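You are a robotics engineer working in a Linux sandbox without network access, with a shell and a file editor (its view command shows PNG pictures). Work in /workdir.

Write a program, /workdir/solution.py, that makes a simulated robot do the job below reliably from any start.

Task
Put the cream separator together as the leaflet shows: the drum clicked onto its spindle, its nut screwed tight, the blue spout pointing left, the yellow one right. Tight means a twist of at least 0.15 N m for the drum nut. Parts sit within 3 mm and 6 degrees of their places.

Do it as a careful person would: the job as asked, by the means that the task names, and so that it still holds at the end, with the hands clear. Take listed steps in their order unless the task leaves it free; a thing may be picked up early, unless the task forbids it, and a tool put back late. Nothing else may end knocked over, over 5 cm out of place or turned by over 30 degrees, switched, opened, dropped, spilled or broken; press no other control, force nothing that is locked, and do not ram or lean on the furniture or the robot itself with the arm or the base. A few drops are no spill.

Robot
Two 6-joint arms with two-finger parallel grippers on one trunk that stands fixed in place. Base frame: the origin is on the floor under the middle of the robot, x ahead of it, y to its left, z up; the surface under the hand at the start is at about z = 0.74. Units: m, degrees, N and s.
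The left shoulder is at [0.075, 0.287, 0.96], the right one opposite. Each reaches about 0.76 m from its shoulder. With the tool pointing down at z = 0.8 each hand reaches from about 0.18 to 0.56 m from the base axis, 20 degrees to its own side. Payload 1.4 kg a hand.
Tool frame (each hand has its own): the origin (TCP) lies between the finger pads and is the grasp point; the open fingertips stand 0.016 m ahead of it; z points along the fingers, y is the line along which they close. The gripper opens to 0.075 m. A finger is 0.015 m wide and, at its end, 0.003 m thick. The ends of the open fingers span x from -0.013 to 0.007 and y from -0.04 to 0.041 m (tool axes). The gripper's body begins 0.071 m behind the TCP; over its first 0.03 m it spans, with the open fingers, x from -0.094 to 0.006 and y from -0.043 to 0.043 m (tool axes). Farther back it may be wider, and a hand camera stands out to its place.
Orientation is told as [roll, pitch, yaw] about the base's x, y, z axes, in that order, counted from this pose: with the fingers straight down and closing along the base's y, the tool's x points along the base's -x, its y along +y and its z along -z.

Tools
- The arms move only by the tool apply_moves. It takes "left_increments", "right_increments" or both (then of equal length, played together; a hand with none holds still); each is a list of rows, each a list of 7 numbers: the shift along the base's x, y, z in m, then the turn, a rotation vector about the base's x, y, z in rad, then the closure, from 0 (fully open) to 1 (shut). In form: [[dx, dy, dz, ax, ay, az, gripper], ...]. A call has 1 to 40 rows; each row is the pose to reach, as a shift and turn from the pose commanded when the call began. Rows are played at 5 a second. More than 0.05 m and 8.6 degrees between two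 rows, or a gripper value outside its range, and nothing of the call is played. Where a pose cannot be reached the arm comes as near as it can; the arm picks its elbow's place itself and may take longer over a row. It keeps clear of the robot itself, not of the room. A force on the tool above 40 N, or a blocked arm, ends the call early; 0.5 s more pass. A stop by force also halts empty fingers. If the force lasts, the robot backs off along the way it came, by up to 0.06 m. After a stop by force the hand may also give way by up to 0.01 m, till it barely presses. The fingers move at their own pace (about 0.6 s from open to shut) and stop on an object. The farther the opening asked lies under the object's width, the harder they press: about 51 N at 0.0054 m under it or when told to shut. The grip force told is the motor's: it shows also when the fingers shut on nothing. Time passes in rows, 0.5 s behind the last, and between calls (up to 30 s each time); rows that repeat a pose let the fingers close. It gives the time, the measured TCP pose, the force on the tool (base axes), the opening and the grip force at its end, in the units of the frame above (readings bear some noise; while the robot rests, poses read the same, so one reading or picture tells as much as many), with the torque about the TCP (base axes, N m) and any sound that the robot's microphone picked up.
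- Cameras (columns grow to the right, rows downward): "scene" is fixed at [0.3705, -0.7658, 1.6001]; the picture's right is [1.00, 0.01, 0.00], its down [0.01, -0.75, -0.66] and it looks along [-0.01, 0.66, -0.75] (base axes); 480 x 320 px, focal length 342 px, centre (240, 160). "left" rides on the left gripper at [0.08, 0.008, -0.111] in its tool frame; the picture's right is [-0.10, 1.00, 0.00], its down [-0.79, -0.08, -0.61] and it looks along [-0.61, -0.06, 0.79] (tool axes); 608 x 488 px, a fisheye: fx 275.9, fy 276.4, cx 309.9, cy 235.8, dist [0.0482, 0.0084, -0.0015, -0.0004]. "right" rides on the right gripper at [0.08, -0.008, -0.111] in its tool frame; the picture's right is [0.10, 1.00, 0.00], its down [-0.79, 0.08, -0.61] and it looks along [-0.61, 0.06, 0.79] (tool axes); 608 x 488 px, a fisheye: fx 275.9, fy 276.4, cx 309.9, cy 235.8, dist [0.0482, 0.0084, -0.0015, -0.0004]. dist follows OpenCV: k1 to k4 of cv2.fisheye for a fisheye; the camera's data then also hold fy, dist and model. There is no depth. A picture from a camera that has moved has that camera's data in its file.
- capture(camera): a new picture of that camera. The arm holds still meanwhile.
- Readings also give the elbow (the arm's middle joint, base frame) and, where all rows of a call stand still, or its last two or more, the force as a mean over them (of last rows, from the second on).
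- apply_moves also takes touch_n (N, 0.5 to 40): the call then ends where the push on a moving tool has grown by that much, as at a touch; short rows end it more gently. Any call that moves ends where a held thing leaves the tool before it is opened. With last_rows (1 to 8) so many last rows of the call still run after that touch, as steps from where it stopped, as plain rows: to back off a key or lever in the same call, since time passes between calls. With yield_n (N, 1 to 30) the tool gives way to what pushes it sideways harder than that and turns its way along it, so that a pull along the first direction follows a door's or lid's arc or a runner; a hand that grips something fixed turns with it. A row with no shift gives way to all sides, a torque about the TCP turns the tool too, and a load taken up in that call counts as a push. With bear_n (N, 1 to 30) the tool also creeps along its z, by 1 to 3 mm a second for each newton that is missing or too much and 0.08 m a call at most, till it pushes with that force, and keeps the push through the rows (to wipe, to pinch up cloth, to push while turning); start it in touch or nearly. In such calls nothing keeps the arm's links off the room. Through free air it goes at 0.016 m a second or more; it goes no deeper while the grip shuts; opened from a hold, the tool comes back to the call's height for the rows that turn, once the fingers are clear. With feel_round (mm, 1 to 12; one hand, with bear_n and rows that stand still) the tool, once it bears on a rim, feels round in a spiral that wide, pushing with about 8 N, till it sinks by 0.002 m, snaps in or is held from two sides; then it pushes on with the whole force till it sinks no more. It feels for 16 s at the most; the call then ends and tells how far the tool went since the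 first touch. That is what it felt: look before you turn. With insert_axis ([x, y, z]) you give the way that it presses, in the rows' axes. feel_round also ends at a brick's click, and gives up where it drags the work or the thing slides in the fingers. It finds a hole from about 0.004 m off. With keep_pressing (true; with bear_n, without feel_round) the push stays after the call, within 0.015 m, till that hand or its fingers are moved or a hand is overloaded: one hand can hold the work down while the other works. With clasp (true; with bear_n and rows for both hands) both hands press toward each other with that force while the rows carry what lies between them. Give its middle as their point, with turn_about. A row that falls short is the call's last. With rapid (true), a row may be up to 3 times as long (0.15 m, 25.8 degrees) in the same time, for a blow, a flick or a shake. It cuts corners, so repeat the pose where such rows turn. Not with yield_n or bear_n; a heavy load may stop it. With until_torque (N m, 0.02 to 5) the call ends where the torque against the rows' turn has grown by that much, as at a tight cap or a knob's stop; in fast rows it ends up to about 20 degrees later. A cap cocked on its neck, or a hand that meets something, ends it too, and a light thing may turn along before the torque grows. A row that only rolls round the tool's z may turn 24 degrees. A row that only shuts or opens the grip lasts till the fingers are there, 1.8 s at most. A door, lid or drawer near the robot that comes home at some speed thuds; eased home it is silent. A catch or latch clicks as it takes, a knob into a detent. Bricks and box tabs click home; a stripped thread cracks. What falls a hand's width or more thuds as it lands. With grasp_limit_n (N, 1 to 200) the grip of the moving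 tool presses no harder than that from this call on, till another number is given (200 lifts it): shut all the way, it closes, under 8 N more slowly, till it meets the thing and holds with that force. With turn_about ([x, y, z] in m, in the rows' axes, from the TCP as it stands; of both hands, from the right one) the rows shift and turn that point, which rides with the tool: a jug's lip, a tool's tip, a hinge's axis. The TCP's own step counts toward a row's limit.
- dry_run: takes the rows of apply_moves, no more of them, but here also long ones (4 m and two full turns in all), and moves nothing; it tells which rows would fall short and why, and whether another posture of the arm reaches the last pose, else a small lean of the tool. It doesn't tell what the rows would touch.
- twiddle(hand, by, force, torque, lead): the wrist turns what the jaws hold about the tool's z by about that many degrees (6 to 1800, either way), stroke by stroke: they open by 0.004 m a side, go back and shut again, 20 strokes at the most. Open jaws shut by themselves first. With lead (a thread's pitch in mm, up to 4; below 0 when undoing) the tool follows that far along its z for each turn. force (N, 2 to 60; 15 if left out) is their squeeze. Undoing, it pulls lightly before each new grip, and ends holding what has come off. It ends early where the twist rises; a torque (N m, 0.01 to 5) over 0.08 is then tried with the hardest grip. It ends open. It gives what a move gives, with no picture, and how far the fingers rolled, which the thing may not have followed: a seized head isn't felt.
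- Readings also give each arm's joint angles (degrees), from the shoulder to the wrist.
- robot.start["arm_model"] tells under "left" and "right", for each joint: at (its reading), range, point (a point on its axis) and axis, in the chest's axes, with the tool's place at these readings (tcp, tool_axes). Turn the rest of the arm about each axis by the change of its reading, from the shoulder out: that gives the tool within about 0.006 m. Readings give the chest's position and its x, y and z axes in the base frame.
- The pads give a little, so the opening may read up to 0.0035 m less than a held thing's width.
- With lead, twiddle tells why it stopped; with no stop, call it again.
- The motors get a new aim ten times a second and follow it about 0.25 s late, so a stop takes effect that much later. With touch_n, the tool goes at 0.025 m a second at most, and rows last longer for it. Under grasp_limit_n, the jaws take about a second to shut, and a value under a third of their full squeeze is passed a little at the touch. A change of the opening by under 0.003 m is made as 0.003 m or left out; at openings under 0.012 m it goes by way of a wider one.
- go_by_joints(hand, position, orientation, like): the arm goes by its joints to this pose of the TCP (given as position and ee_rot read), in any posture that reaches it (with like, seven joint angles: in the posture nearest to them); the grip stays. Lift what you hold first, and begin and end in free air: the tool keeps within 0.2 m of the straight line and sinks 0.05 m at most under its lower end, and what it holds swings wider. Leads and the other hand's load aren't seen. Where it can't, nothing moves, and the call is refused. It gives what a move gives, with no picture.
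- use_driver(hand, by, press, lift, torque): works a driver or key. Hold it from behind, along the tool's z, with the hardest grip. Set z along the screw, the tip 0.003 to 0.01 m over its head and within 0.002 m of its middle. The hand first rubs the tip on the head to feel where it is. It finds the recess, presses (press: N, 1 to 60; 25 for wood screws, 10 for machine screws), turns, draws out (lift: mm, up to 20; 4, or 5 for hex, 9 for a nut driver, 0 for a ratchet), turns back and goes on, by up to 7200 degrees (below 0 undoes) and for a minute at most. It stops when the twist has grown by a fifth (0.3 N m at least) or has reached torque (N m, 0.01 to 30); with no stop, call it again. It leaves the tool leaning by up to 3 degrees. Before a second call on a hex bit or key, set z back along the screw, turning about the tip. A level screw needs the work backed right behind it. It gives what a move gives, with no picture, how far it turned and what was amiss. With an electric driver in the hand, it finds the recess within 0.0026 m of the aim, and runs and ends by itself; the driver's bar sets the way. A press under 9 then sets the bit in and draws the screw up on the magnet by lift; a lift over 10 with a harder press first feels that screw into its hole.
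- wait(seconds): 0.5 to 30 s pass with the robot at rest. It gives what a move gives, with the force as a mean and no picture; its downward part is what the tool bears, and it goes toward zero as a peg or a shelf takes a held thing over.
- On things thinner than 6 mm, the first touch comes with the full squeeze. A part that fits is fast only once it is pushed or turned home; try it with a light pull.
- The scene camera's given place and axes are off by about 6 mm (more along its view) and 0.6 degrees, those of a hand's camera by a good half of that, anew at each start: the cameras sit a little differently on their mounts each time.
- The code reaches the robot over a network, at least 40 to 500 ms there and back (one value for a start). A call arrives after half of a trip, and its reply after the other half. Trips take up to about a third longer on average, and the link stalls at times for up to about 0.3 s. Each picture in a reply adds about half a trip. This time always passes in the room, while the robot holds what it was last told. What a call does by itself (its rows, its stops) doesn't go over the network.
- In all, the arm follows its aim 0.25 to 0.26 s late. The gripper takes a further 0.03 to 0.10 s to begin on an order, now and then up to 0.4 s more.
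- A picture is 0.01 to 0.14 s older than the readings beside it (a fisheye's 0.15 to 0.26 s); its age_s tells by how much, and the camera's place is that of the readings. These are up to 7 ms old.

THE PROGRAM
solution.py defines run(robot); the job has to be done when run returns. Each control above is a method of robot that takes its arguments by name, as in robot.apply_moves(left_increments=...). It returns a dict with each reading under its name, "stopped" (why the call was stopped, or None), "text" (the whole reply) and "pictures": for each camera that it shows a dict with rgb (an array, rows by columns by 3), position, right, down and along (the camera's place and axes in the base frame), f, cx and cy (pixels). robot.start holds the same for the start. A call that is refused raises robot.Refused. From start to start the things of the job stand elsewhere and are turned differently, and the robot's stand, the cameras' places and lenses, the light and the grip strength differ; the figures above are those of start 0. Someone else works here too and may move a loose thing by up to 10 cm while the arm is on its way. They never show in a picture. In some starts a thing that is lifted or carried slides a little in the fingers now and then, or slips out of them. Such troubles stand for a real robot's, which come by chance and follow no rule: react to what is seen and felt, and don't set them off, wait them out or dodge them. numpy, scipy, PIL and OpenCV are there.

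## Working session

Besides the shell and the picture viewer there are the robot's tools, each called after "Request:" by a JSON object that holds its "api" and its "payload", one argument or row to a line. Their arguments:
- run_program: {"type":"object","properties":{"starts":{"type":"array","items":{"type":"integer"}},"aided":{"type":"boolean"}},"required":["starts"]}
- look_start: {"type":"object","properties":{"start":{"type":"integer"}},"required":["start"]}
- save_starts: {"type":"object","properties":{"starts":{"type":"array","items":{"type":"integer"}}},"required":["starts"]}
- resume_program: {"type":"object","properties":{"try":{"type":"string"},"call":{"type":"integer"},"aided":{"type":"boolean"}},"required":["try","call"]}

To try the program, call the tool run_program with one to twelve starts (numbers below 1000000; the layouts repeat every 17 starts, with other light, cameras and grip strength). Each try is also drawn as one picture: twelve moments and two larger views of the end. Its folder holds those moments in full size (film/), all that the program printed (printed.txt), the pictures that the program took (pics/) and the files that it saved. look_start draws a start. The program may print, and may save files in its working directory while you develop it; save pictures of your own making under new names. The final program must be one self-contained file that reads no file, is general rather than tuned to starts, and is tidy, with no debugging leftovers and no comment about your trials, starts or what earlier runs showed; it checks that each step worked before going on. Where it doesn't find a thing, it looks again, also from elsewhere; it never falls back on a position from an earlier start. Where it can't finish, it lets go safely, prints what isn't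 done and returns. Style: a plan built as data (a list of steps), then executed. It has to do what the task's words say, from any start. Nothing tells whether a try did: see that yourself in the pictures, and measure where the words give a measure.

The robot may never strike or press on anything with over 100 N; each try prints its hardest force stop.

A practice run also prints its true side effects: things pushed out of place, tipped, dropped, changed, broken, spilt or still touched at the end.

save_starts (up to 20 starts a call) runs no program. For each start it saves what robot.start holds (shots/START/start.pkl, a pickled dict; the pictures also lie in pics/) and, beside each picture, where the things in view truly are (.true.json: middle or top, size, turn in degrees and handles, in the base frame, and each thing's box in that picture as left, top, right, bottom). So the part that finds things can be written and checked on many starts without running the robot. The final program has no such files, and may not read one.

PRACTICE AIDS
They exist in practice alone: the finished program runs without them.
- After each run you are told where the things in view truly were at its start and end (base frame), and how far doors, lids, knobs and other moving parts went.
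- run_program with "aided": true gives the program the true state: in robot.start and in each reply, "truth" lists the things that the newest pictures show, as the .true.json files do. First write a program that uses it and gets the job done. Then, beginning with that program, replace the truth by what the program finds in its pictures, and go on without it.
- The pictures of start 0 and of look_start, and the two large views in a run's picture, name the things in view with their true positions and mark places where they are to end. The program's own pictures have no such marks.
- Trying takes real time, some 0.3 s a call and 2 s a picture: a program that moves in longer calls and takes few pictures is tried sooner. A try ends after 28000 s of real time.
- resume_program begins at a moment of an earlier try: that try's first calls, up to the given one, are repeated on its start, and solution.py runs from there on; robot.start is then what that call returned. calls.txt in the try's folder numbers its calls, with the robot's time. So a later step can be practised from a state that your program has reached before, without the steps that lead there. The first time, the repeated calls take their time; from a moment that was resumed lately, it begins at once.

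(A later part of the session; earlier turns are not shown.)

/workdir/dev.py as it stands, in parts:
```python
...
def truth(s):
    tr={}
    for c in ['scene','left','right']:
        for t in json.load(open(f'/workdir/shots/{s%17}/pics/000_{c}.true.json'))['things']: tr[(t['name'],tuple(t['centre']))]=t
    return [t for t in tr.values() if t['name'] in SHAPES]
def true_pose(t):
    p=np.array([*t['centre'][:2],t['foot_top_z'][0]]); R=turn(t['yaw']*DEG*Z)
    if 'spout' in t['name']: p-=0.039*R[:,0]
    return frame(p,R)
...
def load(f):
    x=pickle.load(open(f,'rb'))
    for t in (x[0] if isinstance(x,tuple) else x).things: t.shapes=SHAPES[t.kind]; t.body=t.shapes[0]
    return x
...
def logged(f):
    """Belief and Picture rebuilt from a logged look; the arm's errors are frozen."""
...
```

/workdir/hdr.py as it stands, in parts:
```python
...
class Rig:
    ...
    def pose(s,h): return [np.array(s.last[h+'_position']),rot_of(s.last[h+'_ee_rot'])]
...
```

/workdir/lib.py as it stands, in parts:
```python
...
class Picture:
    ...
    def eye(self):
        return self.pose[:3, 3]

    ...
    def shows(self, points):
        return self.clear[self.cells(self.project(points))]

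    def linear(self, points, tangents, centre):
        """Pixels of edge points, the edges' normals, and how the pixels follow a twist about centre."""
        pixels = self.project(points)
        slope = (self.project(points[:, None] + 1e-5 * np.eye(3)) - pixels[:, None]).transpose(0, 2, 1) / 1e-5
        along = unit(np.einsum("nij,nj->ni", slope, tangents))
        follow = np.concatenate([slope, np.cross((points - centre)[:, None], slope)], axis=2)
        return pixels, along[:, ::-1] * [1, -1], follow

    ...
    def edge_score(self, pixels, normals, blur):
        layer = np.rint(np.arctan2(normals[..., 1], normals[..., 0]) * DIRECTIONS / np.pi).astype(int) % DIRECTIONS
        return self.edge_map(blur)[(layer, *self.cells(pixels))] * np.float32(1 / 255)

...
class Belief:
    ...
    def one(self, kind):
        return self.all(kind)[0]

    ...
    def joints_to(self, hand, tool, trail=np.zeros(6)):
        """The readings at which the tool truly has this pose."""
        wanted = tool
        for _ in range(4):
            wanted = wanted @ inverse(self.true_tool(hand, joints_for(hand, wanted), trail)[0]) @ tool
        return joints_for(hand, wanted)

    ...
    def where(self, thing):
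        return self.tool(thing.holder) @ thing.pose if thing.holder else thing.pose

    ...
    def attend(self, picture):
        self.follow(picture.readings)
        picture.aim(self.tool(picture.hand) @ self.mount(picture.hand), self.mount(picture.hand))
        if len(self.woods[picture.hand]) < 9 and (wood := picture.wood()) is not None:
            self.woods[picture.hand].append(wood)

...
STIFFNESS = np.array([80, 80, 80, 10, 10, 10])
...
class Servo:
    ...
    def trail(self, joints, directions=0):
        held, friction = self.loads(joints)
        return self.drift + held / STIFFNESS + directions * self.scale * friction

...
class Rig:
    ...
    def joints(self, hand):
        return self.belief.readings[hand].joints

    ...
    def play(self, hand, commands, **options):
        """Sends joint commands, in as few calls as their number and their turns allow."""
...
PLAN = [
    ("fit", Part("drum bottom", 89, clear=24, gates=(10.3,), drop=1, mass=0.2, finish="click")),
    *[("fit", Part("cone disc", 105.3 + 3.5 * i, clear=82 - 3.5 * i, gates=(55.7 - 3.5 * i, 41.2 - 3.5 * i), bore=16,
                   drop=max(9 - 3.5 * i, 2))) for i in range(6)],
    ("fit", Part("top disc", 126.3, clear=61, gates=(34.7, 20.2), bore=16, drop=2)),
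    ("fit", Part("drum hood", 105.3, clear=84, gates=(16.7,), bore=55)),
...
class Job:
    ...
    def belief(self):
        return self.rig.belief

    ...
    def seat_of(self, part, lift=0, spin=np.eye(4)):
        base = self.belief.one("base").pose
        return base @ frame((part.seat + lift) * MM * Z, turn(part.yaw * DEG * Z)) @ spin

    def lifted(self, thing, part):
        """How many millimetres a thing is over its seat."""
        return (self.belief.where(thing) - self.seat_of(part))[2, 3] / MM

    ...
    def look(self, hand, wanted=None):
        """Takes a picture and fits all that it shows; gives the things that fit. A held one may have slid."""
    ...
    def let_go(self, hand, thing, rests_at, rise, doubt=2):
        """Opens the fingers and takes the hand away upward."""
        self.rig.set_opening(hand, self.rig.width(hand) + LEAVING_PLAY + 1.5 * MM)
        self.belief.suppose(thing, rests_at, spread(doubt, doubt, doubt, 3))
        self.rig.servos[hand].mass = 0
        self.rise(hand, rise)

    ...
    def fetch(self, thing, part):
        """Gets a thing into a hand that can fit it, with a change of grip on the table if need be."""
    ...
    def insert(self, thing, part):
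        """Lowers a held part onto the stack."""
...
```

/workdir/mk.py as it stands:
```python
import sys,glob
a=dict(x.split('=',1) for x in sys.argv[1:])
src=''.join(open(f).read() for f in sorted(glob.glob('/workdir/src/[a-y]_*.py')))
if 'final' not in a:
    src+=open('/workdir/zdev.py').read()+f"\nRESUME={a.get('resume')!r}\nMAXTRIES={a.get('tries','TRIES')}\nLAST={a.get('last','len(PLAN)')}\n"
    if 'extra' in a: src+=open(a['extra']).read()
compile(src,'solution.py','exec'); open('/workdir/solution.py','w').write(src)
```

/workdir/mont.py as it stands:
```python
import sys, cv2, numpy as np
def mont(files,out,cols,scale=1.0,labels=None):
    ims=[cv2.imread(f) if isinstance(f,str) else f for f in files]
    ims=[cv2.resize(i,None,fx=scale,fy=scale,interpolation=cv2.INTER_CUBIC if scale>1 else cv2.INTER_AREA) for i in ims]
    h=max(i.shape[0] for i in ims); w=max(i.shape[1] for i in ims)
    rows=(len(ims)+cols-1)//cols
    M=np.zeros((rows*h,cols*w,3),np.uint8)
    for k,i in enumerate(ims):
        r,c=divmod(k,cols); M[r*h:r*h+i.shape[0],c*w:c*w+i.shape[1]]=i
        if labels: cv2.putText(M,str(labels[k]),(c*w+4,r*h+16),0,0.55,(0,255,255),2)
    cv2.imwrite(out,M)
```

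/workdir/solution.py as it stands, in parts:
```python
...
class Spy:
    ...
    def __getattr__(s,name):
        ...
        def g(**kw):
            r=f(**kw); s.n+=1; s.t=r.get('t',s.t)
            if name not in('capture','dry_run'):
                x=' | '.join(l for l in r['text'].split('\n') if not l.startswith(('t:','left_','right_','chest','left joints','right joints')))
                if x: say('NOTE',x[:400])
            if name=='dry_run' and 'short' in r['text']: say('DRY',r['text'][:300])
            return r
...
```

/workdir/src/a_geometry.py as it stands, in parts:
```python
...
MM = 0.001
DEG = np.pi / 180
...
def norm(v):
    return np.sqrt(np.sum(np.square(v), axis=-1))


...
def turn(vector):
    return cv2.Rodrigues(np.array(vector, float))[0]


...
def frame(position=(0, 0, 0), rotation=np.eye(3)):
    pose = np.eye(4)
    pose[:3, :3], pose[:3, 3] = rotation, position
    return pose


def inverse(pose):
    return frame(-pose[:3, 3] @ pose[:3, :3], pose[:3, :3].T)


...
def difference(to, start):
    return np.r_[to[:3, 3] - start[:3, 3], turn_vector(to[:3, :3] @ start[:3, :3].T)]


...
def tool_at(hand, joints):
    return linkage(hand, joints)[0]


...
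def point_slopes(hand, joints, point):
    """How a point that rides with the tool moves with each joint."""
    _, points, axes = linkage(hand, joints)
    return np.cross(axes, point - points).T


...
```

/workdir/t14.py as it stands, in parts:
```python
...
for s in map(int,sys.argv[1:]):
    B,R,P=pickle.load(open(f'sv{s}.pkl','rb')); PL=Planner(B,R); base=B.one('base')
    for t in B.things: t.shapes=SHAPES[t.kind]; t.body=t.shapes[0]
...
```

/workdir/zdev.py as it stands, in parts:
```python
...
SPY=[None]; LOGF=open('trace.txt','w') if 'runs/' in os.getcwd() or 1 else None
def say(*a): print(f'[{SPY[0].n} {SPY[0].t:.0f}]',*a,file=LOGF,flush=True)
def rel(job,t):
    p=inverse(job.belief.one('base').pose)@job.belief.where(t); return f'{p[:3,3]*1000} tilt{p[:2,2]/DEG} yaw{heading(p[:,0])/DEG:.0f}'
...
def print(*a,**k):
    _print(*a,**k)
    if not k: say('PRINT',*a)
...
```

```bash
cd /workdir && sed -i "s/if not l.startswith(('t:',/if not l.startswith(('stops so far','t:',/" zdev.py && grep -v "stops so far: 1$" runs/036_start1/trace.txt | awk -F'[][ ]' '$2>=440' | cut -c1-210 | grep -v "^.\{5,12\}   move 4.0"
```

```text
[440 940]   move 35.0 err [0.5 0.8 1.2] [  1.3   1.9 190.2] tilt[-0.3  0. ] yaw90 F [-0.2  0.3  0. ]
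[441 940] look l base.74 skim.73 floa.49 | skim [  1.    0.9 190.2] tilt[-0.3  0.1] yaw90
[442 944]   move 12.0 err [-1.  -1.6 -0.8] [ -1.2  -0.9 107.1] tilt[0.3 0.1] yaw90 F [-1.2  0.5 -1.9]
[443 944] look l base.72 skim.79 | skim [ -1.2  -0.1 107.3] tilt[0.4 0.2] yaw90
[448 953]   move 12.0 err [-0.2 -1.   0.7] [-0.1 -0.6 87.2] tilt[0.1 0.3] yaw90 F [ 2.2 -0.1  0.1]
[451 958] look l base.64 skim.80 | skim [-0.3 -0.2 87.1] tilt[-0.   0.2] yaw90
[452 958] TRUTH [('skim spout', [0.455, 0.119, 0.852], 90.0, 0, [0.827, 0.877])]
[452 958] CHECKPOINT 11 call 452
[452 958] TAKE skim spout left cost0.1 w16.8 tilt-0 h24 [453.2 194.  851. ] [ 20.8  37.5  84.3  58.1  89.8 -68.9] 
[456 966] look l base.75 skim.66 | skim [-0.4 -0.1 87.3] tilt[-0.   0.1] yaw90
[457 966] look l base.75 skim.67 | skim [-0.3  0.1 87.5] tilt[0.  0.1] yaw90
[458 966] TRUTH [('skim spout', [0.455, 0.119, 0.852], 90.0, 0, [0.827, 0.877])]
[458 966] CHECKPOINT 12 call 458
[458 966] TAKE cream spout left cost0.7 w3.2 tilt20 h45 [531.5 249.3 785.3] [  8.1  56.3  65.1  61.7 110.1  99. ] 
[462 977] look l crea.87 | crea [ 24.8 170.4   0.4] tilt[-0.  -0.3] yaw90
[464 980] look l crea.85 | crea [ 24.8 170.4   0.3] tilt[-0.  -0.3] yaw90
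[466 984]   grip 0->3.2 51.6N
[468 986] look l crea.84 | crea [ 26.1 170.1  39.7] tilt[0.6 0.1] yaw90
[468 986] PRINT cream spout: the left arm finds no clear way
[470 1019] look l crea.85 | crea [ 28.2 170.4  80.1] tilt[ 0.2 -0. ] yaw90
[473 1029]   move 35.0 err [-1.7  2.3  0.6] [ -2.3   4.5 189.6] tilt[ 0.4 -0.7] yaw-89 F [-0.7  0.1  0.3]
[474 1029] look l base.67 crea.74 | crea [ -1.8   5.4 189.2] tilt[ 0.4 -0.7] yaw-89
[475 1032]   move 12.0 err [ 0.1  1.1 -1. ] [  0.1   2.  143.7] tilt[ 0.3 -0. ] yaw-90 F [ 0.2  0.5 -0.2]
[476 1032] look l base.68 crea.78 | crea [ -0.1   1.9 143.4] tilt[ 0.3 -0.1] yaw-90
[479 1039]   move 12.0 err [-0.5 -0.3  0.8] [ -0.3   0.3 131.1] tilt[0.1 0.1] yaw-90 F [ 2.2 -0.9  0.7]
[482 1043] look l base.66 crea.82 | crea [  0.2   1.  130.7] tilt[-0. -0.] yaw-89
[483 1043] TRUTH [('cream spout', [0.455, 0.042, 0.896], -89.0, 0, [0.871, 0.921])]
[483 1043] CHECKPOINT 13 call 483
[483 1043] TAKE cream spout right cost0.2 w16.8 tilt30 h23 [456.1 -31.3 893.7] [ 29.4  39.   72.6  53.1  64.  -58. ] 
[489 1060] look r base.65 crea.63 | crea [  0.1   0.8 130.6] tilt[-0.1  0.4] yaw-89
[490 1060] look r base.66 crea.65 | crea [ -0.    0.5 130.7] tilt[-0.2  1. ] yaw-89
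[491 1060] TRUTH [('cream spout', [0.455, 0.042, 0.896], -89.0, 0, [0.871, 0.921])]
[491 1060] CHECKPOINT 14 call 491
[491 1060] TAKE float chamber left cost0.6 w3 tilt20 h31 [448.5 523.3 772. ] [-29.4  42.2  96.2  21.   91.2  -0.5] 
[497 1075] look l cham.81 | cham [ 25.5 396.5   0.3] tilt[ 0.1 -1.3] yaw-0
[499 1078] look l cham.77 | cham [ 25.6 396.5   0.3] tilt[ 0.1 -1.2] yaw2
[502 1083]   grip 0->2.1 51.6N
[504 1086] look l cham.78 | cham [ 23.1 396.8  39. ] tilt[0.1 0.6] yaw2
[506 1092]   move 35.0 err [0.7 0.4 0.4] [  1.2   0.7 197.7] tilt[-0.1  0.1] yaw-60 F [ 2.7 -1.3  0.9]
[507 1092] look l base.65 cham.73 | cham [  1.    0.5 197.5] tilt[0.1 0.1] yaw-60
[508 1095]   move 12.0 err [-0.3  0.7 -0.5] [ -0.1   1.5 188.1] tilt[ 0.  -0.1] yaw-60 F [ 4.2 -2.   1.2]
[509 1095] look l base.64 cham.73 | cham [ -0.1   1.8 188. ] tilt[ 0.1 -0.1] yaw-60
[514 1103] look l base.65 cham.73 | cham [  0.6   0.7 174.9] tilt[ 0.2 -0.1] yaw-60
[515 1103] TRUTH [('float chamber', [0.456, 0.08, 0.933], -150.0, 0, [0.915, 0.951])]
[515 1103] CHECKPOINT 15 call 515
[515 1103] TAKE milk float left cost0.9 w56 tilt30 h23 [341.9  64.1 763.9] [ 45.8  30.5 120.7  13.3 115.2  57.1] 
[519 1111] look l base.70 floa.60 | floa [-107.7  -17.1    0.5] tilt[0.5 0.1] yaw-0
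[521 1114] look l base.79 floa.62 | floa [-107.7  -17.2    0.5] tilt[0.4 0.1] yaw-0
[523 1118]   grip 0->54.2 52.6N
[525 1121] look l base.74 floa.75 | floa [-106.9  -16.1   38.6] tilt[-0.3  0.4] yaw-0
[527 1127]   move 35.0 err [ 0.3 -0.3  0.5] [  0.5  -0.4 223.5] tilt[-0.3 -0.2] yaw-15 F [ 1.3 -0.7  0.3]
[528 1127] look l base.60 floa.74 | floa [  0.3  -1.  222.9] tilt[-0.4 -0.4] yaw-15
[529 1130]   move 12.0 err [0.8 0.1 0.7] [  0.9   0.1 199.1] tilt[-0.1 -0.2] yaw-15 F [ 0.6 -2.2  0.6]
[530 1130] look l base.61 floa.67 | floa [  0.6  -0.1 198.8] tilt[-0.3 -0.3] yaw-15
[534 1136] look l base.60 floa.76 | floa [ -1.    0.1 183.6] tilt[ 0.  -0.2] yaw-15
[535 1136] TRUTH [('milk float', [0.453, 0.08, 0.932], 74.0, 0, [0.924, 0.941])]
[535 1136] CHECKPOINT 16 call 535
[535 1136] TAKE milk tank left cost1.1 w3.5 tilt30 h86 [607.4 143.8 826. ] [ 13.6  59.4  52.5  41.6  75.3 -27.2] 
[539 1143] look l base.68 tank.78 | tank [213.2 119.2  -0.2] tilt[-0.  -0.1] yaw1
[541 1146] look l base.70 tank.74 | tank [213.3 119.2  -0.2] tilt[-0.  -0.1] yaw0
[544 1152]   grip 0->2.8 51.7N
[546 1155] look l base.69 tank.72 | tank [208.3 117.2  38.6] tilt[0.9 0.2] yaw0
[548 1162]   move 35.0 err [-2.6 -0.6 -0.4] [ -4.9  -0.7 226.5] tilt[1.3 0.6] yaw0 F [ 2.3 -0.2 -0.6]
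[549 1162] look l base.39 tank.70 | tank [ -3.9  -0.8 226.5] tilt[1.2 0.6] yaw-1
[550 1164]   move 12.0 err [-0.6 -2.2 -0.2] [ -1.1  -3.4 217.6] tilt[0.5 1. ] yaw-0 F [ 1.1 -1.  -1.2]
[551 1164] look l base.55 tank.70 | tank [ -1.2  -3.6 217.2] tilt[0.6 1. ] yaw1
[558 1176] look l base.58 tank.72 | tank [ -0.6  -0.5 204.9] tilt[-0.  0.] yaw0
[559 1176] TRUTH [('milk tank', [0.454, 0.079, 0.995], -33.0, 0, [0.945, 1.045])]
[559 1176] CHECKPOINT 17 call 559
[559 1176] TAKE tank stopper right cost0.9 w21.2 tilt50 h112 [ 539.  -316.1  862.7] [ -3.7  23.2 117.   -9.2  83.5  -4.7] 
[565 1190] look r stop.67 | stop [  89.4 -397.4   10. ] tilt[ 0.6 -0.4] yaw1
[567 1193] look r stop.62 | stop [  89.6 -397.4   10. ] tilt[ 0.6 -0.3] yaw0
[571 1200]   grip 0->20.6 51.6N
[573 1202] look r stop.80 | stop [  84.3 -397.5   46.9] tilt[ 2.7 -0.1] yaw0
[575 1211]   move 35.0 err [ 1.4  0.4 -1. ] [  2.4  -0.1 243.2] tilt[-0.1 -0.1] yaw45 F [-0.9 -0.7 -1.9]
[576 1211] look r stop.88 | stop [  5.3   3.  243.6] tilt[-1.8 -2.1] yaw45
[577 1213]   move 12.0 err [-1.8 -0.4 -0.8] [ -2.   -0.9 238.1] tilt[0.1 0.1] yaw45 F [-1.9 -2.2 -3.2]
[578 1213] look r stop.86 | stop [ -1.6  -1.1 237.9] tilt[0.2 0.2] yaw45
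[582 1221]   move 12.0 err [-1.  -0.4 11.1] [  0.6   1.1 223.6] tilt[-0.8 -0.8] yaw45 F [1.1 0.5 3.2]
[585 1227] NOTE stops so far: 1 | stopped in row 10 (right hand): the arm was blocked; the commanded pose is now the measured one
[586 1228] PRINT tank stopper: the right arm was stopped: stopped in row 10 (right hand): the arm was blocked; the commanded pose is now the measured one
[587 1230]   move 12.0 err [ -5.1  -3.7 -16.2] [-12.6 -10.5 227.2] tilt[2.9 2.8] yaw45 F [-0.6 -0.9 -2.5]
[588 1230] look r stop.68 | stop [-12.6 -10.7 227.3] tilt[2.9 2.9] yaw45
[590 1234]   move 35.0 err [-3.5 -3.  -9.8] [ -7.1  -7.4 233.6] tilt[1.8 2. ] yaw45 F [4.8 4.3 1.7]
[591 1234] look r stop.58 | stop [ -7.5  -7.9 233.6] tilt[1.9 2.1] yaw45
[596 1244]   move 12.0 err [-2.8 -1.9  0.7] [ -4.   -3.4 212.3] tilt[0.5 0.5] yaw45 F [-0.3 -0.2 -1.5]
[599 1247] look r stop.87 | stop [ -3.6  -3.1 212.2] tilt[0.3 0.5] yaw45
[602 1252] TRUTH [('tank stopper', [0.453, 0.078, 1.015], -49.0, 2, [0.953, 1.076])]
[602 1252] CHECKPOINT 18 call 602
[602 1252] TAKE skim spout left cost0.5 w16.8 tilt-45 h23 [453.5 198.  848.4] [-7.  42.9 96.6 47.3 44.6 80.4] 
[608 1266] look l base.64 skim.53 | skim [-0.2 -0.2 87.3] tilt[-0.   0.7] yaw90
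[609 1266] look l base.69 skim.71 | skim [-0.   0.3 87.2] tilt[-0.5 -0.1] yaw94
[611 1270] look l base.67 skim.73 | skim [ 0.   0.3 87.2] tilt[-0.7 -0.2] yaw94
[619 1284] look l base.70 skim.71 | skim [ 0.7  0.7 87.3] tilt[-0.3 -0.1] yaw91
[620 1284] look l base.71 skim.71 | skim [ 0.9  0.7 87.3] tilt[-0.6 -0.1] yaw91
[621 1284] TRUTH [('skim spout', [0.455, 0.119, 0.852], 91.0, 0, [0.827, 0.877])]
[621 1284] CHECKPOINT 19 call 621
[621 1284] TAKE cream spout right cost0.7 w16.8 tilt60 h20 [455.9 -34.9 891. ] [ 19.8  31.6  97.4  21.8  35.1 -56. ] 
[627 1299] look r base.47 crea.46 | crea [ -0.2  -0.  131.2] tilt[-0.2  0. ] yaw-89
[628 1299] look r base.46 crea.75 | crea [ -0.2  -0.1 130.8] tilt[0.2 0.4] yaw-75
[630 1303] look r base.59 crea.66 | crea [ -0.4  -0.  130.9] tilt[0.1 0.2] yaw-75
[637 1319] look r base.51 crea.79 | crea [ -1.4   1.2 130.3] tilt[0.  0.4] yaw-86
[638 1319] look r base.53 crea.78 | crea [ -1.3   0.9 130.2] tilt[0.1 0.8] yaw-86
[640 1323] look r base.61 crea.65 | crea [ -1.6   0.7 130.3] tilt[0.2 0.6] yaw-86
[648 1337] look r base.52 crea.78 | crea [ -1.8   0.7 130.2] tilt[0.2 0.8] yaw-87
[649 1337] look r base.52 crea.80 | crea [ -1.8   0.7 130.2] tilt[0.1 0.8] yaw-87
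[651 1341] look r base.61 crea.68 | crea [ -2.    0.5 130.5] tilt[0.3 0.6] yaw-86
[659 1355] look r base.51 crea.81 | crea [ -1.5   0.  130.3] tilt[0.1 0.8] yaw-87
[660 1355] look r base.54 crea.41 | crea [ -1.5   0.  130.3] tilt[0.1 0.8] yaw-97
[660 1355] PRINT cream spout: the cream spout is not where it was
[660 1355] TAKE cream spout right cost0.8 w16.8 tilt60 h19 [437.8 -33.5 891.3] [ 26.   17.2 127.6 -18.8  52.5 -52.5] 
[664 1361] look r base.59 crea.40 | crea [ -1.5   0.  130.3] tilt[0.1 0.8] yaw-97
[664 1361] PRINT cream spout: the cream spout is not where it was
[664 1361] TAKE cream spout right cost1.2 w16.8 tilt60 h19 [440.4 -33.9 891.3] [ 18.6  37.7  88.6  33.1  29.9 -38.1] 
[668 1368] look r base.52 crea.46 | crea [ -2.1   0.5 130.3] tilt[0.2 0.6] yaw-101
[669 1368] look r base.49 crea.76 | crea [ -2.    0.5 130.4] tilt[0.1 0.6] yaw-87
[671 1371] look r base.60 crea.60 | crea [ -2.    0.3 130.6] tilt[0.  0.5] yaw-87
[679 1385] look r base.56 crea.81 | crea [ -2.3   0.2 130.5] tilt[-0.   0.6] yaw-89
[680 1385] look r base.54 crea.79 | crea [ -2.4   0.1 130.3] tilt[0.1 0.7] yaw-89
[681 1385] TRUTH [('cream spout', [0.453, 0.04, 0.896], -89.0, 0, [0.871, 0.921])]
[681 1385] CHECKPOINT 20 call 681
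[684 1393] END [('skim', 88.0, 0, 0.827), ('crea', -89.0, 0, 0.871), ('cham', -163.0, 0, 0.915), ('tank', -51.0, 0, 0.945), ('stop', -65.0, 2, 0.953)]
```

```bash
cd /workdir && awk -F'[][ ]' '$2<=225' runs/036_start2/trace.txt | cut -c1-200 | grep -v "look . .*| base" | head -70
```

```text
[37 93] survey [341.6  32.5 739.9] []
[37 93] CHECKPOINT 0 call 37
[37 93] TAKE drum bottom left cost0.5 w13.2 tilt10 h74 [200.  -87.6 813.9] [68.9 38.7 90.3 43.2 96.3 38.7] 
[41 124] look l base.79 bott.41! floa.19! | bott [-139.3 -121.6    0.2] tilt[ 0. -0.] yaw0
[41 124] PRINT drum bottom: the drum bottom is not where it was
[41 124] SEARCH drum bottom
[55 155]   found [-138.8 -121.6    0.3] tilt[ 0.  -0.1] yaw0
[55 155] SEARCH milk float
[59 162] look r base.71 bott.99 | bott [-139.  -121.4    0.2] tilt[ 0.1 -0.1] yaw0
[63 169] look r base.67 bott.57 | bott [-139.2 -121.6    0.3] tilt[ 0.1 -0.1] yaw0
[69 185] look l base.77 bott.74 | bott [-139.3 -121.6    0.3] tilt[ 0.1 -0.2] yaw0
[69 185]   found [-164.1  -35.    12. ] tilt[ 0.1 -0. ] yaw-0
[69 185] TAKE drum bottom right cost0.5 w13.2 tilt10 h74 [200.1 -90.  814. ] [ 54.1   8.7 135.1  28.3  96.2  38.6] 
[75 202] look r base.68 bott.36! floa.20! | bott [-139.3 -121.6    0.3] tilt[ 0.1 -0.2] yaw0
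[75 202] PRINT drum bottom: the drum bottom is not where it was
[75 202] SEARCH drum bottom
[89 234]   found [-139.5 -121.5    0.3] tilt[ 0.1 -0. ] yaw0
[89 234] SEARCH milk float
[93 238] look l base.77 bott.71 | bott [-139.5 -121.6    0.3] tilt[ 0.  -0.1] yaw0
[99 254] look r base.70 stop.32 | bott [-139.5 -121.6    0.3] tilt[ 0.  -0.1] yaw0
[103 261] look r base.67 cham.46 bott.59 | bott [-139.6 -121.6    0.3] tilt[ 0. -0.] yaw0
[103 261]   found [-164.   -34.4   12.1] tilt[ 0.1 -0. ] yaw0
[103 261] TAKE drum bottom left cost0.6 w13.2 tilt10 h74 [200.  -89.7 813.9] [68.4 38.9 89.8 47.6 99.3 68.1] 
[109 280] look l base.81 bott.36! floa.06! | bott [-139.5 -121.7    0.3] tilt[ 0. -0.] yaw0
[109 280] PRINT drum bottom: the drum bottom is not where it was
[109 280] SEARCH drum bottom
[123 311]   found [-139.1 -121.6    0.3] tilt[ 0.1 -0.1] yaw0
[123 311] SEARCH milk float
[127 319] look r base.71 bott.98 stop.24 | bott [-139.2 -121.3    0.3] tilt[ 0.1 -0.2] yaw0
[131 326] look r base.66 cham.48 bott.61 | bott [-139.4 -121.5    0.3] tilt[ 0.1 -0.1] yaw0
[137 342] look l base.77 bott.71 | bott [-139.4 -121.5    0.4] tilt[ 0.1 -0.2] yaw0
[137 342]   found [-164.3  -35.    12.1] tilt[ 0.1 -0. ] yaw-0
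[137 342] TAKE drum bottom right cost0.6 w13.2 tilt10 h74 [200.5 -89.5 814. ] [ 53.1   8.6 135.1  32.4  99.1  67.5] 
[143 359] look r base.70 bott.35! floa.06 | bott [-139.4 -121.5    0.4] tilt[ 0.1 -0.2] yaw0
[143 359] PRINT drum bottom: the drum bottom is not where it was
[143 359] SEARCH drum bottom
[157 390]   found [-139.1 -121.5    0.3] tilt[ 0.1 -0.1] yaw-0
[157 390] TAKE drum bottom left cost0.7 w13.2 tilt-0 h56 [202.2 -90.5 796.2] [63.9 40.4 92.9 46.7 90.  93.9] 
[161 399] look l base.79 bott.72 floa.28 stop.17 | bott [-139.9 -121.6    0.2] tilt[ 0.1 -0.1] yaw0
[163 403] look l base.78 bott.39! floa.06 stop.42 | bott [-139.9 -121.6    0.3] tilt[ 0.1 -0.1] yaw0
[163 403] PRINT drum bottom: the drum bottom is not where it was
[164 406] SEARCH drum bottom
[178 437]   found [-139.4 -121.5    0.3] tilt[ 0.1 -0.1] yaw0
[178 437] TAKE drum bottom left cost0.7 w13.2 tilt20 h55 [206.3 -89.1 795.4] [ 67.3  42.1  88.8  51.9  70.2 -98.2] 
[185 458] look l base.78 bott.73 floa.18 | bott [-139.1 -121.4    0.3] tilt[ 0.1 -0.1] yaw0
[187 462] look l bott.67 floa.24 | bott [-139.  -121.3    0.4] tilt[ 0.  -0.1] yaw0
[188 463] NOTE left hand out of reach, approached as far as the arm can: row 2 (row 2: the arm would meet the robot's body; short by 0.005 m and 0.0 degrees)
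[189 464] PRINT drum bottom: the left arm was stopped: out of reach
[190 467] TAKE drum bottom left cost0.8 w13.2 tilt-0 h74 [202.6 -89.  814.3] [68.9 48.8 73.4 57.9 90.   9. ] 
[194 476] look l base.81 bott.69 | bott [-139.5 -121.3    0.3] tilt[ 0.1 -0.1] yaw1
[196 480] look l base.81 bott.61 floa.35 | bott [-139.6 -121.3    0.2] tilt[ 0.1 -0.1] yaw1
[198 484]   grip 0->12.9 51.6N
[200 487] look l base.80 bott.65 floa.37 | bott [-138.5 -124.4   40.1] tilt[-0.6  1. ] yaw1
[202 494]   move 35.0 err [ 0.1 -1.4  2.4] [  0.6  -1.2 115.4] tilt[-0.4  0.1] yaw90 F [ 0.5 -0.9 -0.4]
[203 494] look l base.70 bott.61 | bott [ -0.   -1.4 115.4] tilt[0.4 0.8] yaw90
[204 496]   move 12.0 err [ 0.6 -0.  -0.7] [  0.6   0.1 106.3] tilt[0.1 0. ] yaw90 F [ 2.3 -0.4 -0.9]
[205 496] look l base.66 bott.61 | bott [  1.4   1.  106.7] tilt[0.  0.3] yaw90
[206 499]   move 4.0 err [0.1 0.4 0.4] [  1.7  -1.  107.3] tilt[0.2 0.8] yaw90 F [ 0.2  0.2 -1.1]
[207 501]   move 4.0 err [ 0.8 -0.6 -0.4] [-1.1  0.6 91.8] tilt[ 1.8 -0.4] yaw90 F [-0.1  1.1 -2.5]
[208 504]   move 12.0 err [-0.3  0.2  2.5] [-0.7 -0.2 91.2] tilt[0.4 0.4] yaw90 F [ 0.  -0.1 -1.7]
[209 506]   FORCE [-1.4 -0.6 17.3]
[211 511] NOTE heard: snap
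[211 511]   FORCE [-1.  -0.6 24. ]
[215 518] TRUTH [('drum bottom', [0.355, 0.03, 0.873], -2.0, 0, [0.829, 0.917])]
[215 518] CHECKPOINT 1 call 215
[215 518] TAKE cone disc left cost0.6 w56 tilt30 h10 [ 219.2 -242.7  772.4] [ 71.1  62.3  59.5  32.1  73.8 -30. ] 
[219 529] look l disc.76 | disc [-124.5 -278.9   22. ] tilt[0.  0.5] yaw-0
[220 531] NOTE left hand out of reach, approached as far as the arm can: row 4 (row 4: the arm would meet the robot's body; short by 0.007 m and 0.0 degrees)
[221 532] PRINT cone disc: the left arm was stopped: out of reach
[221 532] TAKE cone disc right cost0.6 w56 tilt-10 h11 [ 218.1 -247.1  772.5] [ 26.8  18.8 140.8  30.1  93.6 -18. ] 
```

```bash
cd /workdir && sed -n '583,588p' runs/036_start1/calls.txt | cut -c1-300; python3 - <<'E'
from dev import *
def show(tag,hand,q,F):
    q=np.array(q)*DEG; T=tool_at(hand,q); w=point_slopes(hand,q,T[:3,3]).T@(-F*Z)/STIFFNESS
    d=difference(tool_at(hand,q+w),T); print(tag,F,w/DEG,d[:3]*1000,round(norm(d[:3])*1000),round(norm(d[3:])/DEG,1))
import re
for run,k in (('036_start1','tank_stopper'),('035_start6','tank_stopper'),('036_start2','drum_bottom'),('036_start1','drum_bottom')):
    L=[l.split() for l in open(f'runs/{run}/servo.txt') if k in l]; l=L[min(len(L)-1,3)]
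    for F in (14,22,30): show(run,l[0],list(map(float,l[2:8])),F)
E
grep -rh "blocked" runs/0*/printed.txt runs/0*/trace.txt | sort | uniq -c | cut -c1-220 | head
```

```text
583 1222.8 s apply_moves
584 1224.0 s apply_moves
585 1227.1 s apply_moves
586 1227.9 s go_by_joints
587 1230.5 s apply_moves
588 1230.6 s capture
036_start1 14 [ 0.    5.26  3.88 12.43 -0.13  0.09] [-34.4  -32.76 -95.43] 107 21.6
036_start1 22 [ 0.    8.26  6.1  19.53 -0.2   0.14] [ -60.42  -57.66 -137.1 ] 161 33.9
036_start1 30 [ 0.   11.27  8.32 26.63 -0.28  0.19] [ -89.03  -85.07 -168.43] 209 46.2
035_start6 14 [ 0.    4.58  3.55 10.02  0.31 -0.12] [-28.06 -28.31 -70.86] 81 18.1
035_start6 22 [ 0.    7.19  5.58 15.75  0.48 -0.18] [ -47.98  -48.22 -102.17] 123 28.5
035_start6 30 [ 0.    9.8   7.61 21.47  0.66 -0.25] [ -69.49  -69.66 -126.32] 160 38.9
036_start2 14 [ 0.    3.84  2.5  -0.16  4.39 -0.32] [ -4.34  18.84 -39.23] 44 7.6
036_start2 22 [ 0.    6.03  3.93 -0.25  6.91 -0.5 ] [ -8.24  30.79 -60.13] 68 11.9
036_start2 30 [ 0.    8.23  5.36 -0.34  9.42 -0.68] [-13.08  43.49 -79.83] 92 16.3
036_start1 14 [ 0.    4.35  2.56  0.28 -0.54  0.15] [-16.65   7.77 -43.04] 47 7.2
036_start1 22 [ 0.    6.84  4.03  0.44 -0.85  0.24] [-27.87  13.21 -66.21] 73 11.3
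036_start1 30 [ 0.    9.33  5.49  0.6  -1.16  0.32] [-40.25  19.32 -88.22] 99 15.5
      1 [585 1227] NOTE stops so far: 1 | stopped in row 10 (right hand): the arm was blocked; the commanded pose is now the measured one
      1 [586 1228] PRINT tank stopper: the right arm was stopped: stopped in row 10 (right hand): the arm was blocked; the commanded pose is now the measured one
      1 tank stopper: the right arm was stopped: stopped in row 10 (right hand): the arm was blocked; the commanded pose is now the measured one
```

```bash
cd /workdir && python3 sh2.py 036_start2 41 75 163 half=85 h=0.8 && cp v/a.png v/b.png && python3 sh2.py 036_start1 609 628 660 half=150 h=0.8
```

```text
(no output)
```

View /workdir/v/b.png

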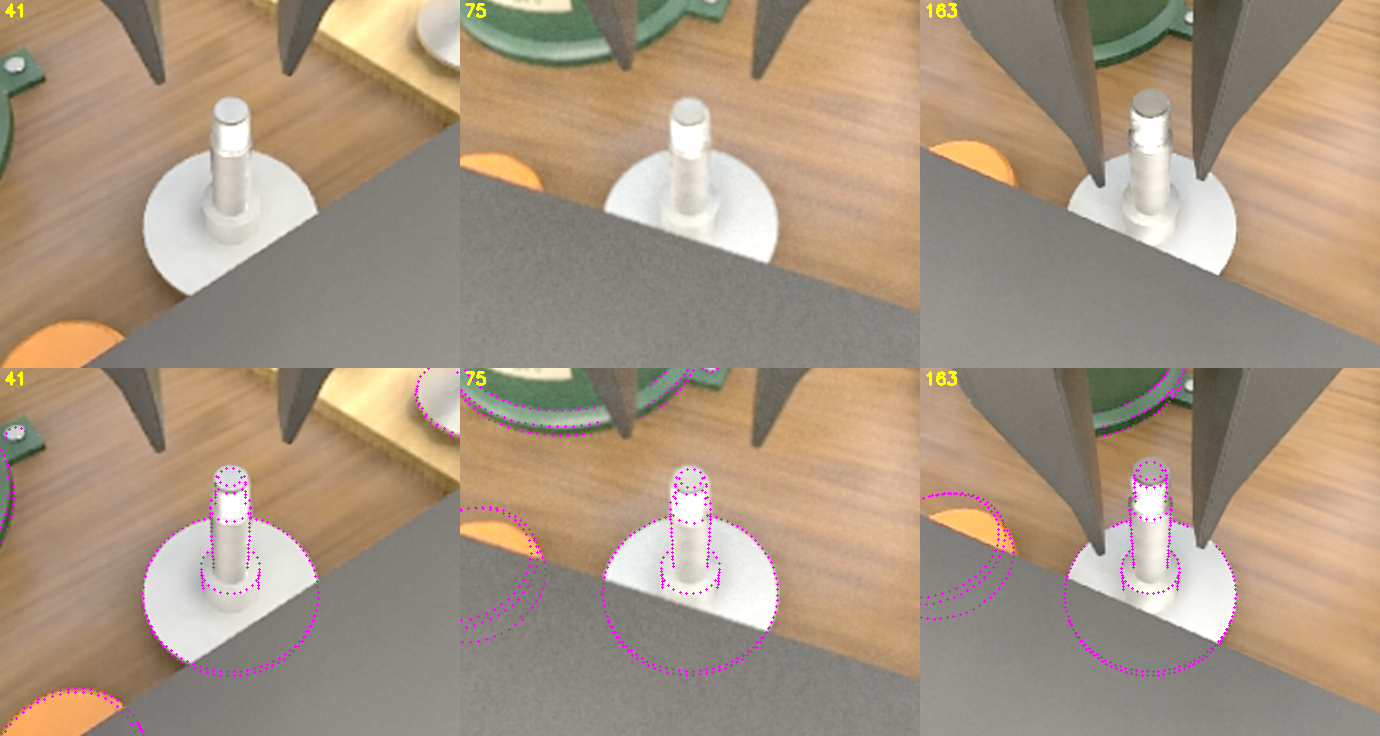

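View /workdir/v/a.png

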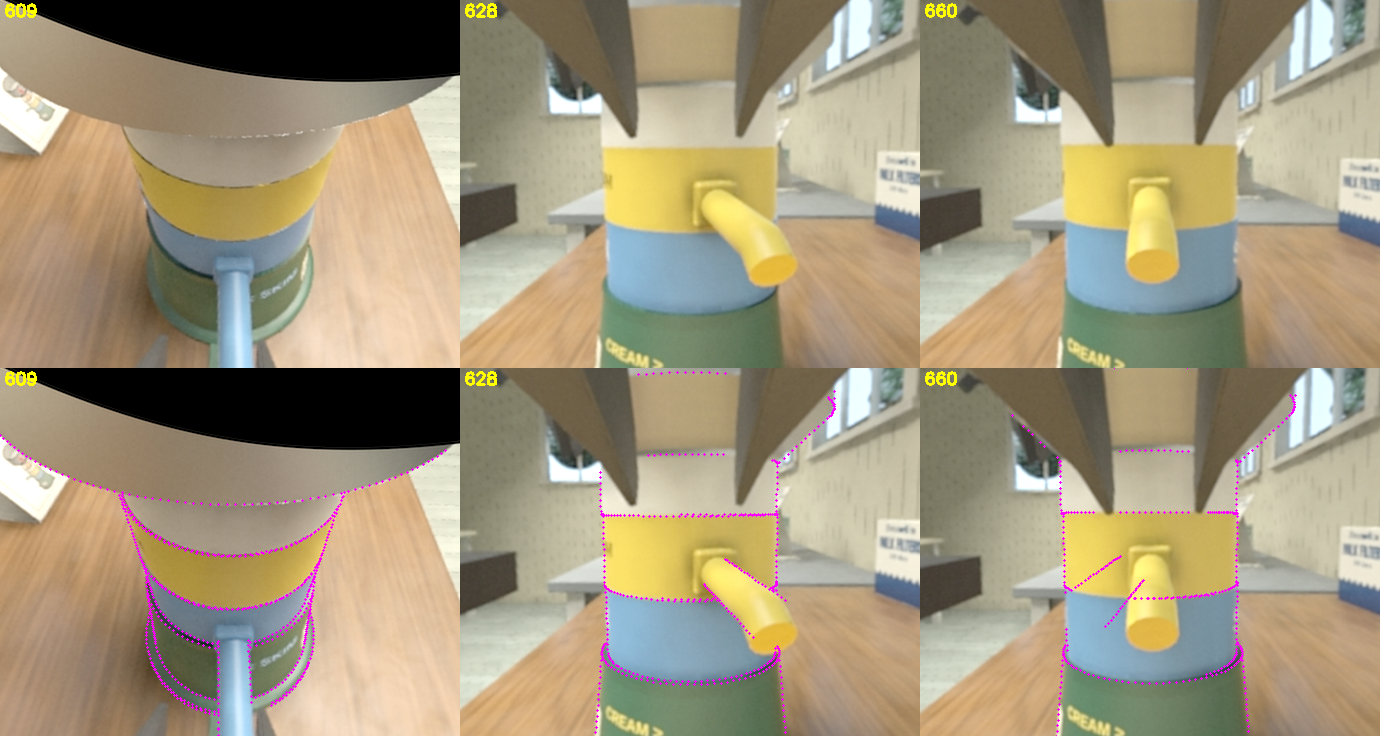

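```bash
cd /workdir && cat > x8.py <<'E'
def before(job):
    part=PLAN[17][1]; thing=job.belief.one('tank stopper'); rig=job.rig
    job.fetch(thing,part); job.insert(thing,part); hand=thing.holder
    def tr(tag):
        T=SPY[0].capture(camera='scene')['truth']
        say(tag,[(t['name'][-4:],t['centre'],t['tilt'],t['yaw']) for t in T if t['name'] in('tank stopper','milk tank')])
    tr('inserted')
    spin=frame(rotation=turn(difference(job.belief.where(thing),job.seat_of(part))[5]*Z))
    try:
        for f in np.arange(6,31,2):
            q=job.belief.joints_to(hand,job.seat_of(part,max(job.lifted(thing,part)-2,0),spin)@inverse(thing.pose))
            rest=q+rig.servos[hand].trail(q); w=point_slopes(hand,q,tool_at(hand,q)[:3,3]).T@(-f*Z)/STIFFNESS
            rig.play(hand,np.linspace(rig.commands[hand],rest+w,3)[1:])
            say(f,rel(job,thing),np.array(rig.reply[hand+'_contact_force']),(rig.commands[hand]-rig.joints(hand))/DEG)
        rig.play(hand,np.linspace(rig.commands[hand],rest,8)[1:])
    except Trouble as e: say('T',e)
    tr('pressed'); job.look(hand)
    job.let_go(hand,thing,job.belief.where(thing),30*MM); tr('free'); job.look(hand)
    return 18
E
python3 mk.py resume=036_start1/state17.pkl extra=x8.py last=18; cat > t24.py <<'E'
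from dev import *
rows=[]
for n in (41,75,109,143,163):
    B,p=logged(f'runs/036_start2/look{n:04}.pkl'); best=None
    for x in np.arange(0.09,0.18,0.0005):
        pts=np.c_[np.full(200,x),np.linspace(-0.2,0.1,200),np.full(200,0.86)]; ok=p.shows(pts)
        px,nm,_=p.linear(pts[ok],np.tile(Y,(ok.sum(),1)),pts[0]); s=p.edge_score(px,nm,1).sum()
        if best is None or s>best[0]: best=s,x
    print(n,p.eye*1000,best); d=np.array([best[1],0.86])-p.eye[::2]; nrm=np.array([d[1],-d[0]])/norm(d); rows.append([*nrm,nrm@p.eye[::2]])
rows=np.array(rows); print(np.linalg.lstsq(rows[:,:2],rows[:,2],rcond=None)[0]*1000)
E
python3 t24.py
```

```text
41 [114.46 -27.89 960.62] (np.float32(81.66275), np.float64(0.14850000000000005))
75 [ 105.68 -123.42  958.91] (np.float32(97.364716), np.float64(0.14850000000000005))
109 [ 96.43 -80.64 961.13] (np.float32(97.85098), np.float64(0.14850000000000005))
143 [101.6  -72.13 958.56] (np.float32(87.3804), np.float64(0.14850000000000005))
163 [ 123.92 -127.18  922.89] (np.float32(91.380394), np.float64(0.14950000000000005))
[149.29 858.65]
```

Request:
{"api": "resume_program", "payload": {
  "try": "036_start1",
  "call": 559,
  "aided": true
}}

```text
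start 1: the program ran to its end; ended at 1229 s after 33 calls; force stops 0; side effects: none; picture: runs/037_start1/film.png
truly, at the start (base frame, m): cone disc middle [0.374, -0.136, 0.771], turned -92.0 degrees; cone disc middle [0.371, -0.224, 0.771], turned -92.0 degrees; cone disc middle [0.368, -0.312, 0.771], turned -92.0 degrees; cone disc middle [0.462, -0.139, 0.771], turned -92.0 degrees; cone disc middle [0.459, -0.227, 0.771], turned -92.0 degrees; cone disc middle [0.456, -0.315, 0.771], turned -92.0 degrees; top disc middle [0.55, -0.142, 0.777], turned -92.0 degrees; drum hood middle [0.33, 0.14, 0.769], turned -90.0 degrees; skim spout middle [0.335, 0.297, 0.765], turned 90.0 degrees; cream spout middle [0.48, 0.289, 0.765], turned 90.0 degrees; float chamber middle [0.481, 0.475, 0.758], turned -89.0 degrees; milk float middle [0.347, 0.063, 0.748], turned 90.0 degrees; milk tank middle [0.668, 0.198, 0.79], turned -32.0 degrees; tank stopper middle [0.544, -0.318, 0.813], turned -92.0 degrees; drum bottom middle [0.331, -0.028, 0.784], turned -92.0 degrees; drum nut middle [0.575, 0.003, 0.746], turned -129.0 degrees
truly, at the end (base frame, m): cone disc middle [0.455, 0.08, 0.856], turned -63.0 degrees; cone disc middle [0.455, 0.08, 0.86], turned -63.0 degrees; cone disc middle [0.455, 0.081, 0.87], turned 0.0 degrees; cone disc middle [0.455, 0.08, 0.863], turned -78.0 degrees; cone disc middle [0.455, 0.08, 0.867], turned -59.0 degrees; cone disc middle [0.455, 0.081, 0.874], turned -46.0 degrees; top disc middle [0.454, 0.08, 0.883], turned -63.0 degrees; drum hood middle [0.455, 0.079, 0.874], turned -89.0 degrees; skim spout middle [0.45, 0.118, 0.852], turned 97.0 degrees; cream spout middle [0.456, 0.042, 0.896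], turned -89.0 degrees; float chamber middle [0.454, 0.08, 0.933], turned -150.0 degrees; milk float middle [0.453, 0.08, 0.932], turned 75.0 degrees; milk tank middle [0.454, 0.079, 0.995], turned -33.0 degrees; tank stopper middle [0.454, 0.079, 1.023], turned -52.0 degrees; drum bottom middle [0.455, 0.08, 0.873], turned -78.0 degrees; drum nut middle [0.455, 0.08, 0.91], turned -125.0 degrees
```

```bash
cd /workdir; tail -32 runs/037_start1/trace.txt | grep -v FORCE | cut -c1-220
```

```text
[559 1176] TAKE tank stopper right cost0.9 w21.2 tilt50 h112 [ 539.  -316.1  862.7] [ -3.7  23.2 117.   -9.2  83.5  -4.7] 
[565 1191] look r stop.68 | stop [  89.4 -397.1   10. ] tilt[ 0.6 -0.4] yaw3
[567 1194] look r stop.64 | stop [  89.6 -397.2   10.1] tilt[ 0.6 -0.3] yaw2
[569 1198]   grip 0->20.6 52.1N
[571 1200] look r stop.79 | stop [  83.9 -397.8   46.9] tilt[ 3.1 -0. ] yaw2
[573 1209]   move 35.0 err [-1.8  0.3 -2. ] [ -2.1   0.5 242.3] tilt[0.1 0. ] yaw45 F [-1.1 -1.8 -1.4]
[574 1209] look r stop.87 | stop [  1.8   5.1 242.7] tilt[-2.3 -2.7] yaw45
[575 1211]   move 12.0 err [ 0.1 -0.1 -1. ] [ -0.   -0.6 237.9] tilt[-0.1  0.3] yaw45 F [-0.8  0.5 -0.5]
[576 1211] look r stop.87 | stop [ -0.1  -0.1 237.8] tilt[-0.1  0.2] yaw45
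[577 1214]   move 4.0 err [0.5 0.4 0.2] [  1.3   0.4 224.2] tilt[0.9 1.1] yaw45 F [-1.6 -0.6 -2.2]
[578 1216]   move 12.0 err [-0.1 -0.2 11.1] [  1.6   1.4 223.7] tilt[-1.  -0.7] yaw45 F [0.5 0.7 2.9]
[579 1216] inserted [('tank', [0.454, 0.079, 0.995], 0, -33.0), ('pper', [0.454, 0.079, 1.025], 1, -52.0)]
[580 1217] 6 [  1.6   1.9 222.8] tilt[-0.5 -0.3] yaw45 [-4.6 -3.   0.4] [-0.1  2.4  0.6  5.7 -0.   0.2]
[581 1218] 8 [  1.3   1.9 222.7] tilt[-0.5 -0.2] yaw45 [-2.7 -2.9  3.4] [-0.1  3.   1.6  7.  -0.1  0.2]
[582 1219] 10 [  1.    2.3 222.7] tilt[-0.5 -0.2] yaw45 [1.3 0.8 9.8] [-0.1  3.7  2.2  8.6 -0.1  0.2]
[583 1220] 12 [  0.6   1.  221.7] tilt[-0.3 -0. ] yaw45 [-2.  -0.4  9.2] [-0.1  4.3  2.9 10.  -0.   0.2]
[584 1222] 14 [  0.5   1.1 221.7] tilt[-0.3 -0.1] yaw45 [-0.4  1.  13.4] [-0.1  5.   3.7 11.5 -0.   0.3]
[585 1223] NOTE stopped in row 2 (right hand): the arm was blocked; the commanded pose is now the measured one
[586 1224] T the right arm was stopped: stopped in row 2 (right hand): the arm was blocked; the commanded pose is now the measured one
[587 1224] pressed [('tank', [0.454, 0.079, 0.995], 0, -33.0), ('pper', [0.454, 0.079, 1.023], 0, -52.0)]
[588 1224] look r stop.87 | stop [  0.6   0.5 220.8] tilt[-0.1  0.3] yaw45
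[591 1228] free [('tank', [0.454, 0.079, 0.995], 0, -33.0), ('pper', [0.454, 0.079, 1.023], 0, -52.0)]
[592 1228] look r stop.77 | stop [  0.7   0.6 220.8] tilt[-0.4 -0.1] yaw45
[592 1228] CHECKPOINT 18 call 592
```

```bash
cd /workdir && cat > x8.py <<'E'
def before(job):
    part=PLAN[17][1]; thing=job.belief.one('tank stopper'); rig=job.rig
    job.fetch(thing,part); job.insert(thing,part); hand=thing.holder
    def tr(tag):
        T=SPY[0].capture(camera='scene')['truth']
        say(tag,rel(job,thing),[(t['name'][-4:],t['centre'],t['tilt'],t['yaw']) for t in T if t['name'] in('tank stopper','milk tank')])
    tr('inserted')
    spin=frame(rotation=turn(difference(job.belief.where(thing),job.seat_of(part))[5]*Z))
    for f in (12,16,20,24,28):
        try:
            q=job.belief.joints_to(hand,job.seat_of(part,max(job.lifted(thing,part)-4,0),spin)@inverse(thing.pose))
            rest=q+rig.servos[hand].trail(q); w=point_slopes(hand,q,tool_at(hand,q)[:3,3]).T@(-f*Z)/STIFFNESS
            n=int(f/3.5)+1; shares=np.r_[np.arange(1,n+1)/n,1,1,np.arange(n)[::-1]/n]
            rig.play(hand,rest+shares[:,None]*w)
        except Trouble as e: say('T',e)
        tr(f'pressed {f}')
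    job.look(hand)
    job.let_go(hand,thing,job.belief.where(thing),30*MM); tr('free'); job.look(hand)
    return 18
E
python3 mk.py resume=036_start1/state17.pkl extra=x8.py last=18; cat > t24.py <<'E'
from dev import *
for s in range(9):
    B,R,P=load(f'sv{s}.pkl'); T=truth(s); out=[]
    off=np.mean([true_pose(t)[:3,3]-B.one(t['name']).pose[:3,3] for t in T if t['name'] in('drum hood','milk float','float chamber','top disc')],0)
    for p in P:
        B.attend(p); best=[]
        for x in np.arange(0.11,0.19,0.0005):
            pts=np.c_[np.full(200,x),np.linspace(-0.25,0.25,200),np.full(200,0.86)]; ok=p.shows(pts)
            if ok.sum()<30: continue
            px,nm,_=p.linear(pts[ok],np.tile(Y,(ok.sum(),1)),pts[0]); best.append((p.edge_score(px,nm,1).mean(),x,ok.sum()))
        if best and max(best)[0]>0.3: out.append((round(max(best)[1]*1000),int(max(best)[2])))
    print(s,off*1000,out)
E
python3 t24.py
```

```text
0 [-1.3  -1.75 -0.05] [(165, 91), (166, 151), (185, 36), (174, 92), (167, 52), (164, 94), (165, 163), (166, 30), (174, 92), (167, 48)]
1 [ 0.76 -3.21 -0.02] [(168, 138), (164, 162), (181, 44), (174, 103), (167, 66), (170, 104), (164, 181), (165, 35), (172, 93), (165, 57)]
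2 [13.9  -2.9   0.02] [(155, 113), (150, 153), (169, 36), (159, 104), (152, 63), (155, 112), (151, 189), (150, 39), (150, 95), (151, 57)]
3 [-6.46  7.89 -0.03] [(172, 94), (172, 33), (171, 81), (164, 46), (170, 114), (168, 181), (163, 34), (170, 97), (173, 64)]
4 [-2.47  2.67  0.01] [(166, 85), (167, 175), (167, 31), (173, 87), (165, 39), (168, 111), (165, 174), (164, 34), (174, 99), (168, 59)]
5 [5.83 2.84 0.02] [(158, 105), (159, 183), (178, 46), (166, 93), (158, 47), (162, 115), (158, 179), (157, 34), (168, 101), (161, 57)]
6 [0.3  8.41 0.03] [(164, 112), (162, 158), (167, 30), (167, 89), (159, 51), (157, 102), (161, 155), (177, 36), (163, 96), (168, 62)]
7 [-8.25 10.63  0.04] [(173, 76), (175, 43), (172, 77), (165, 43), (166, 95), (170, 160), (183, 36), (173, 92), (176, 54)]
8 [-2.28  1.04 -0.03] [(171, 102), (167, 173), (166, 34), (176, 92), (167, 50), (171, 115), (166, 167), (166, 30), (175, 96), (167, 56)]
```

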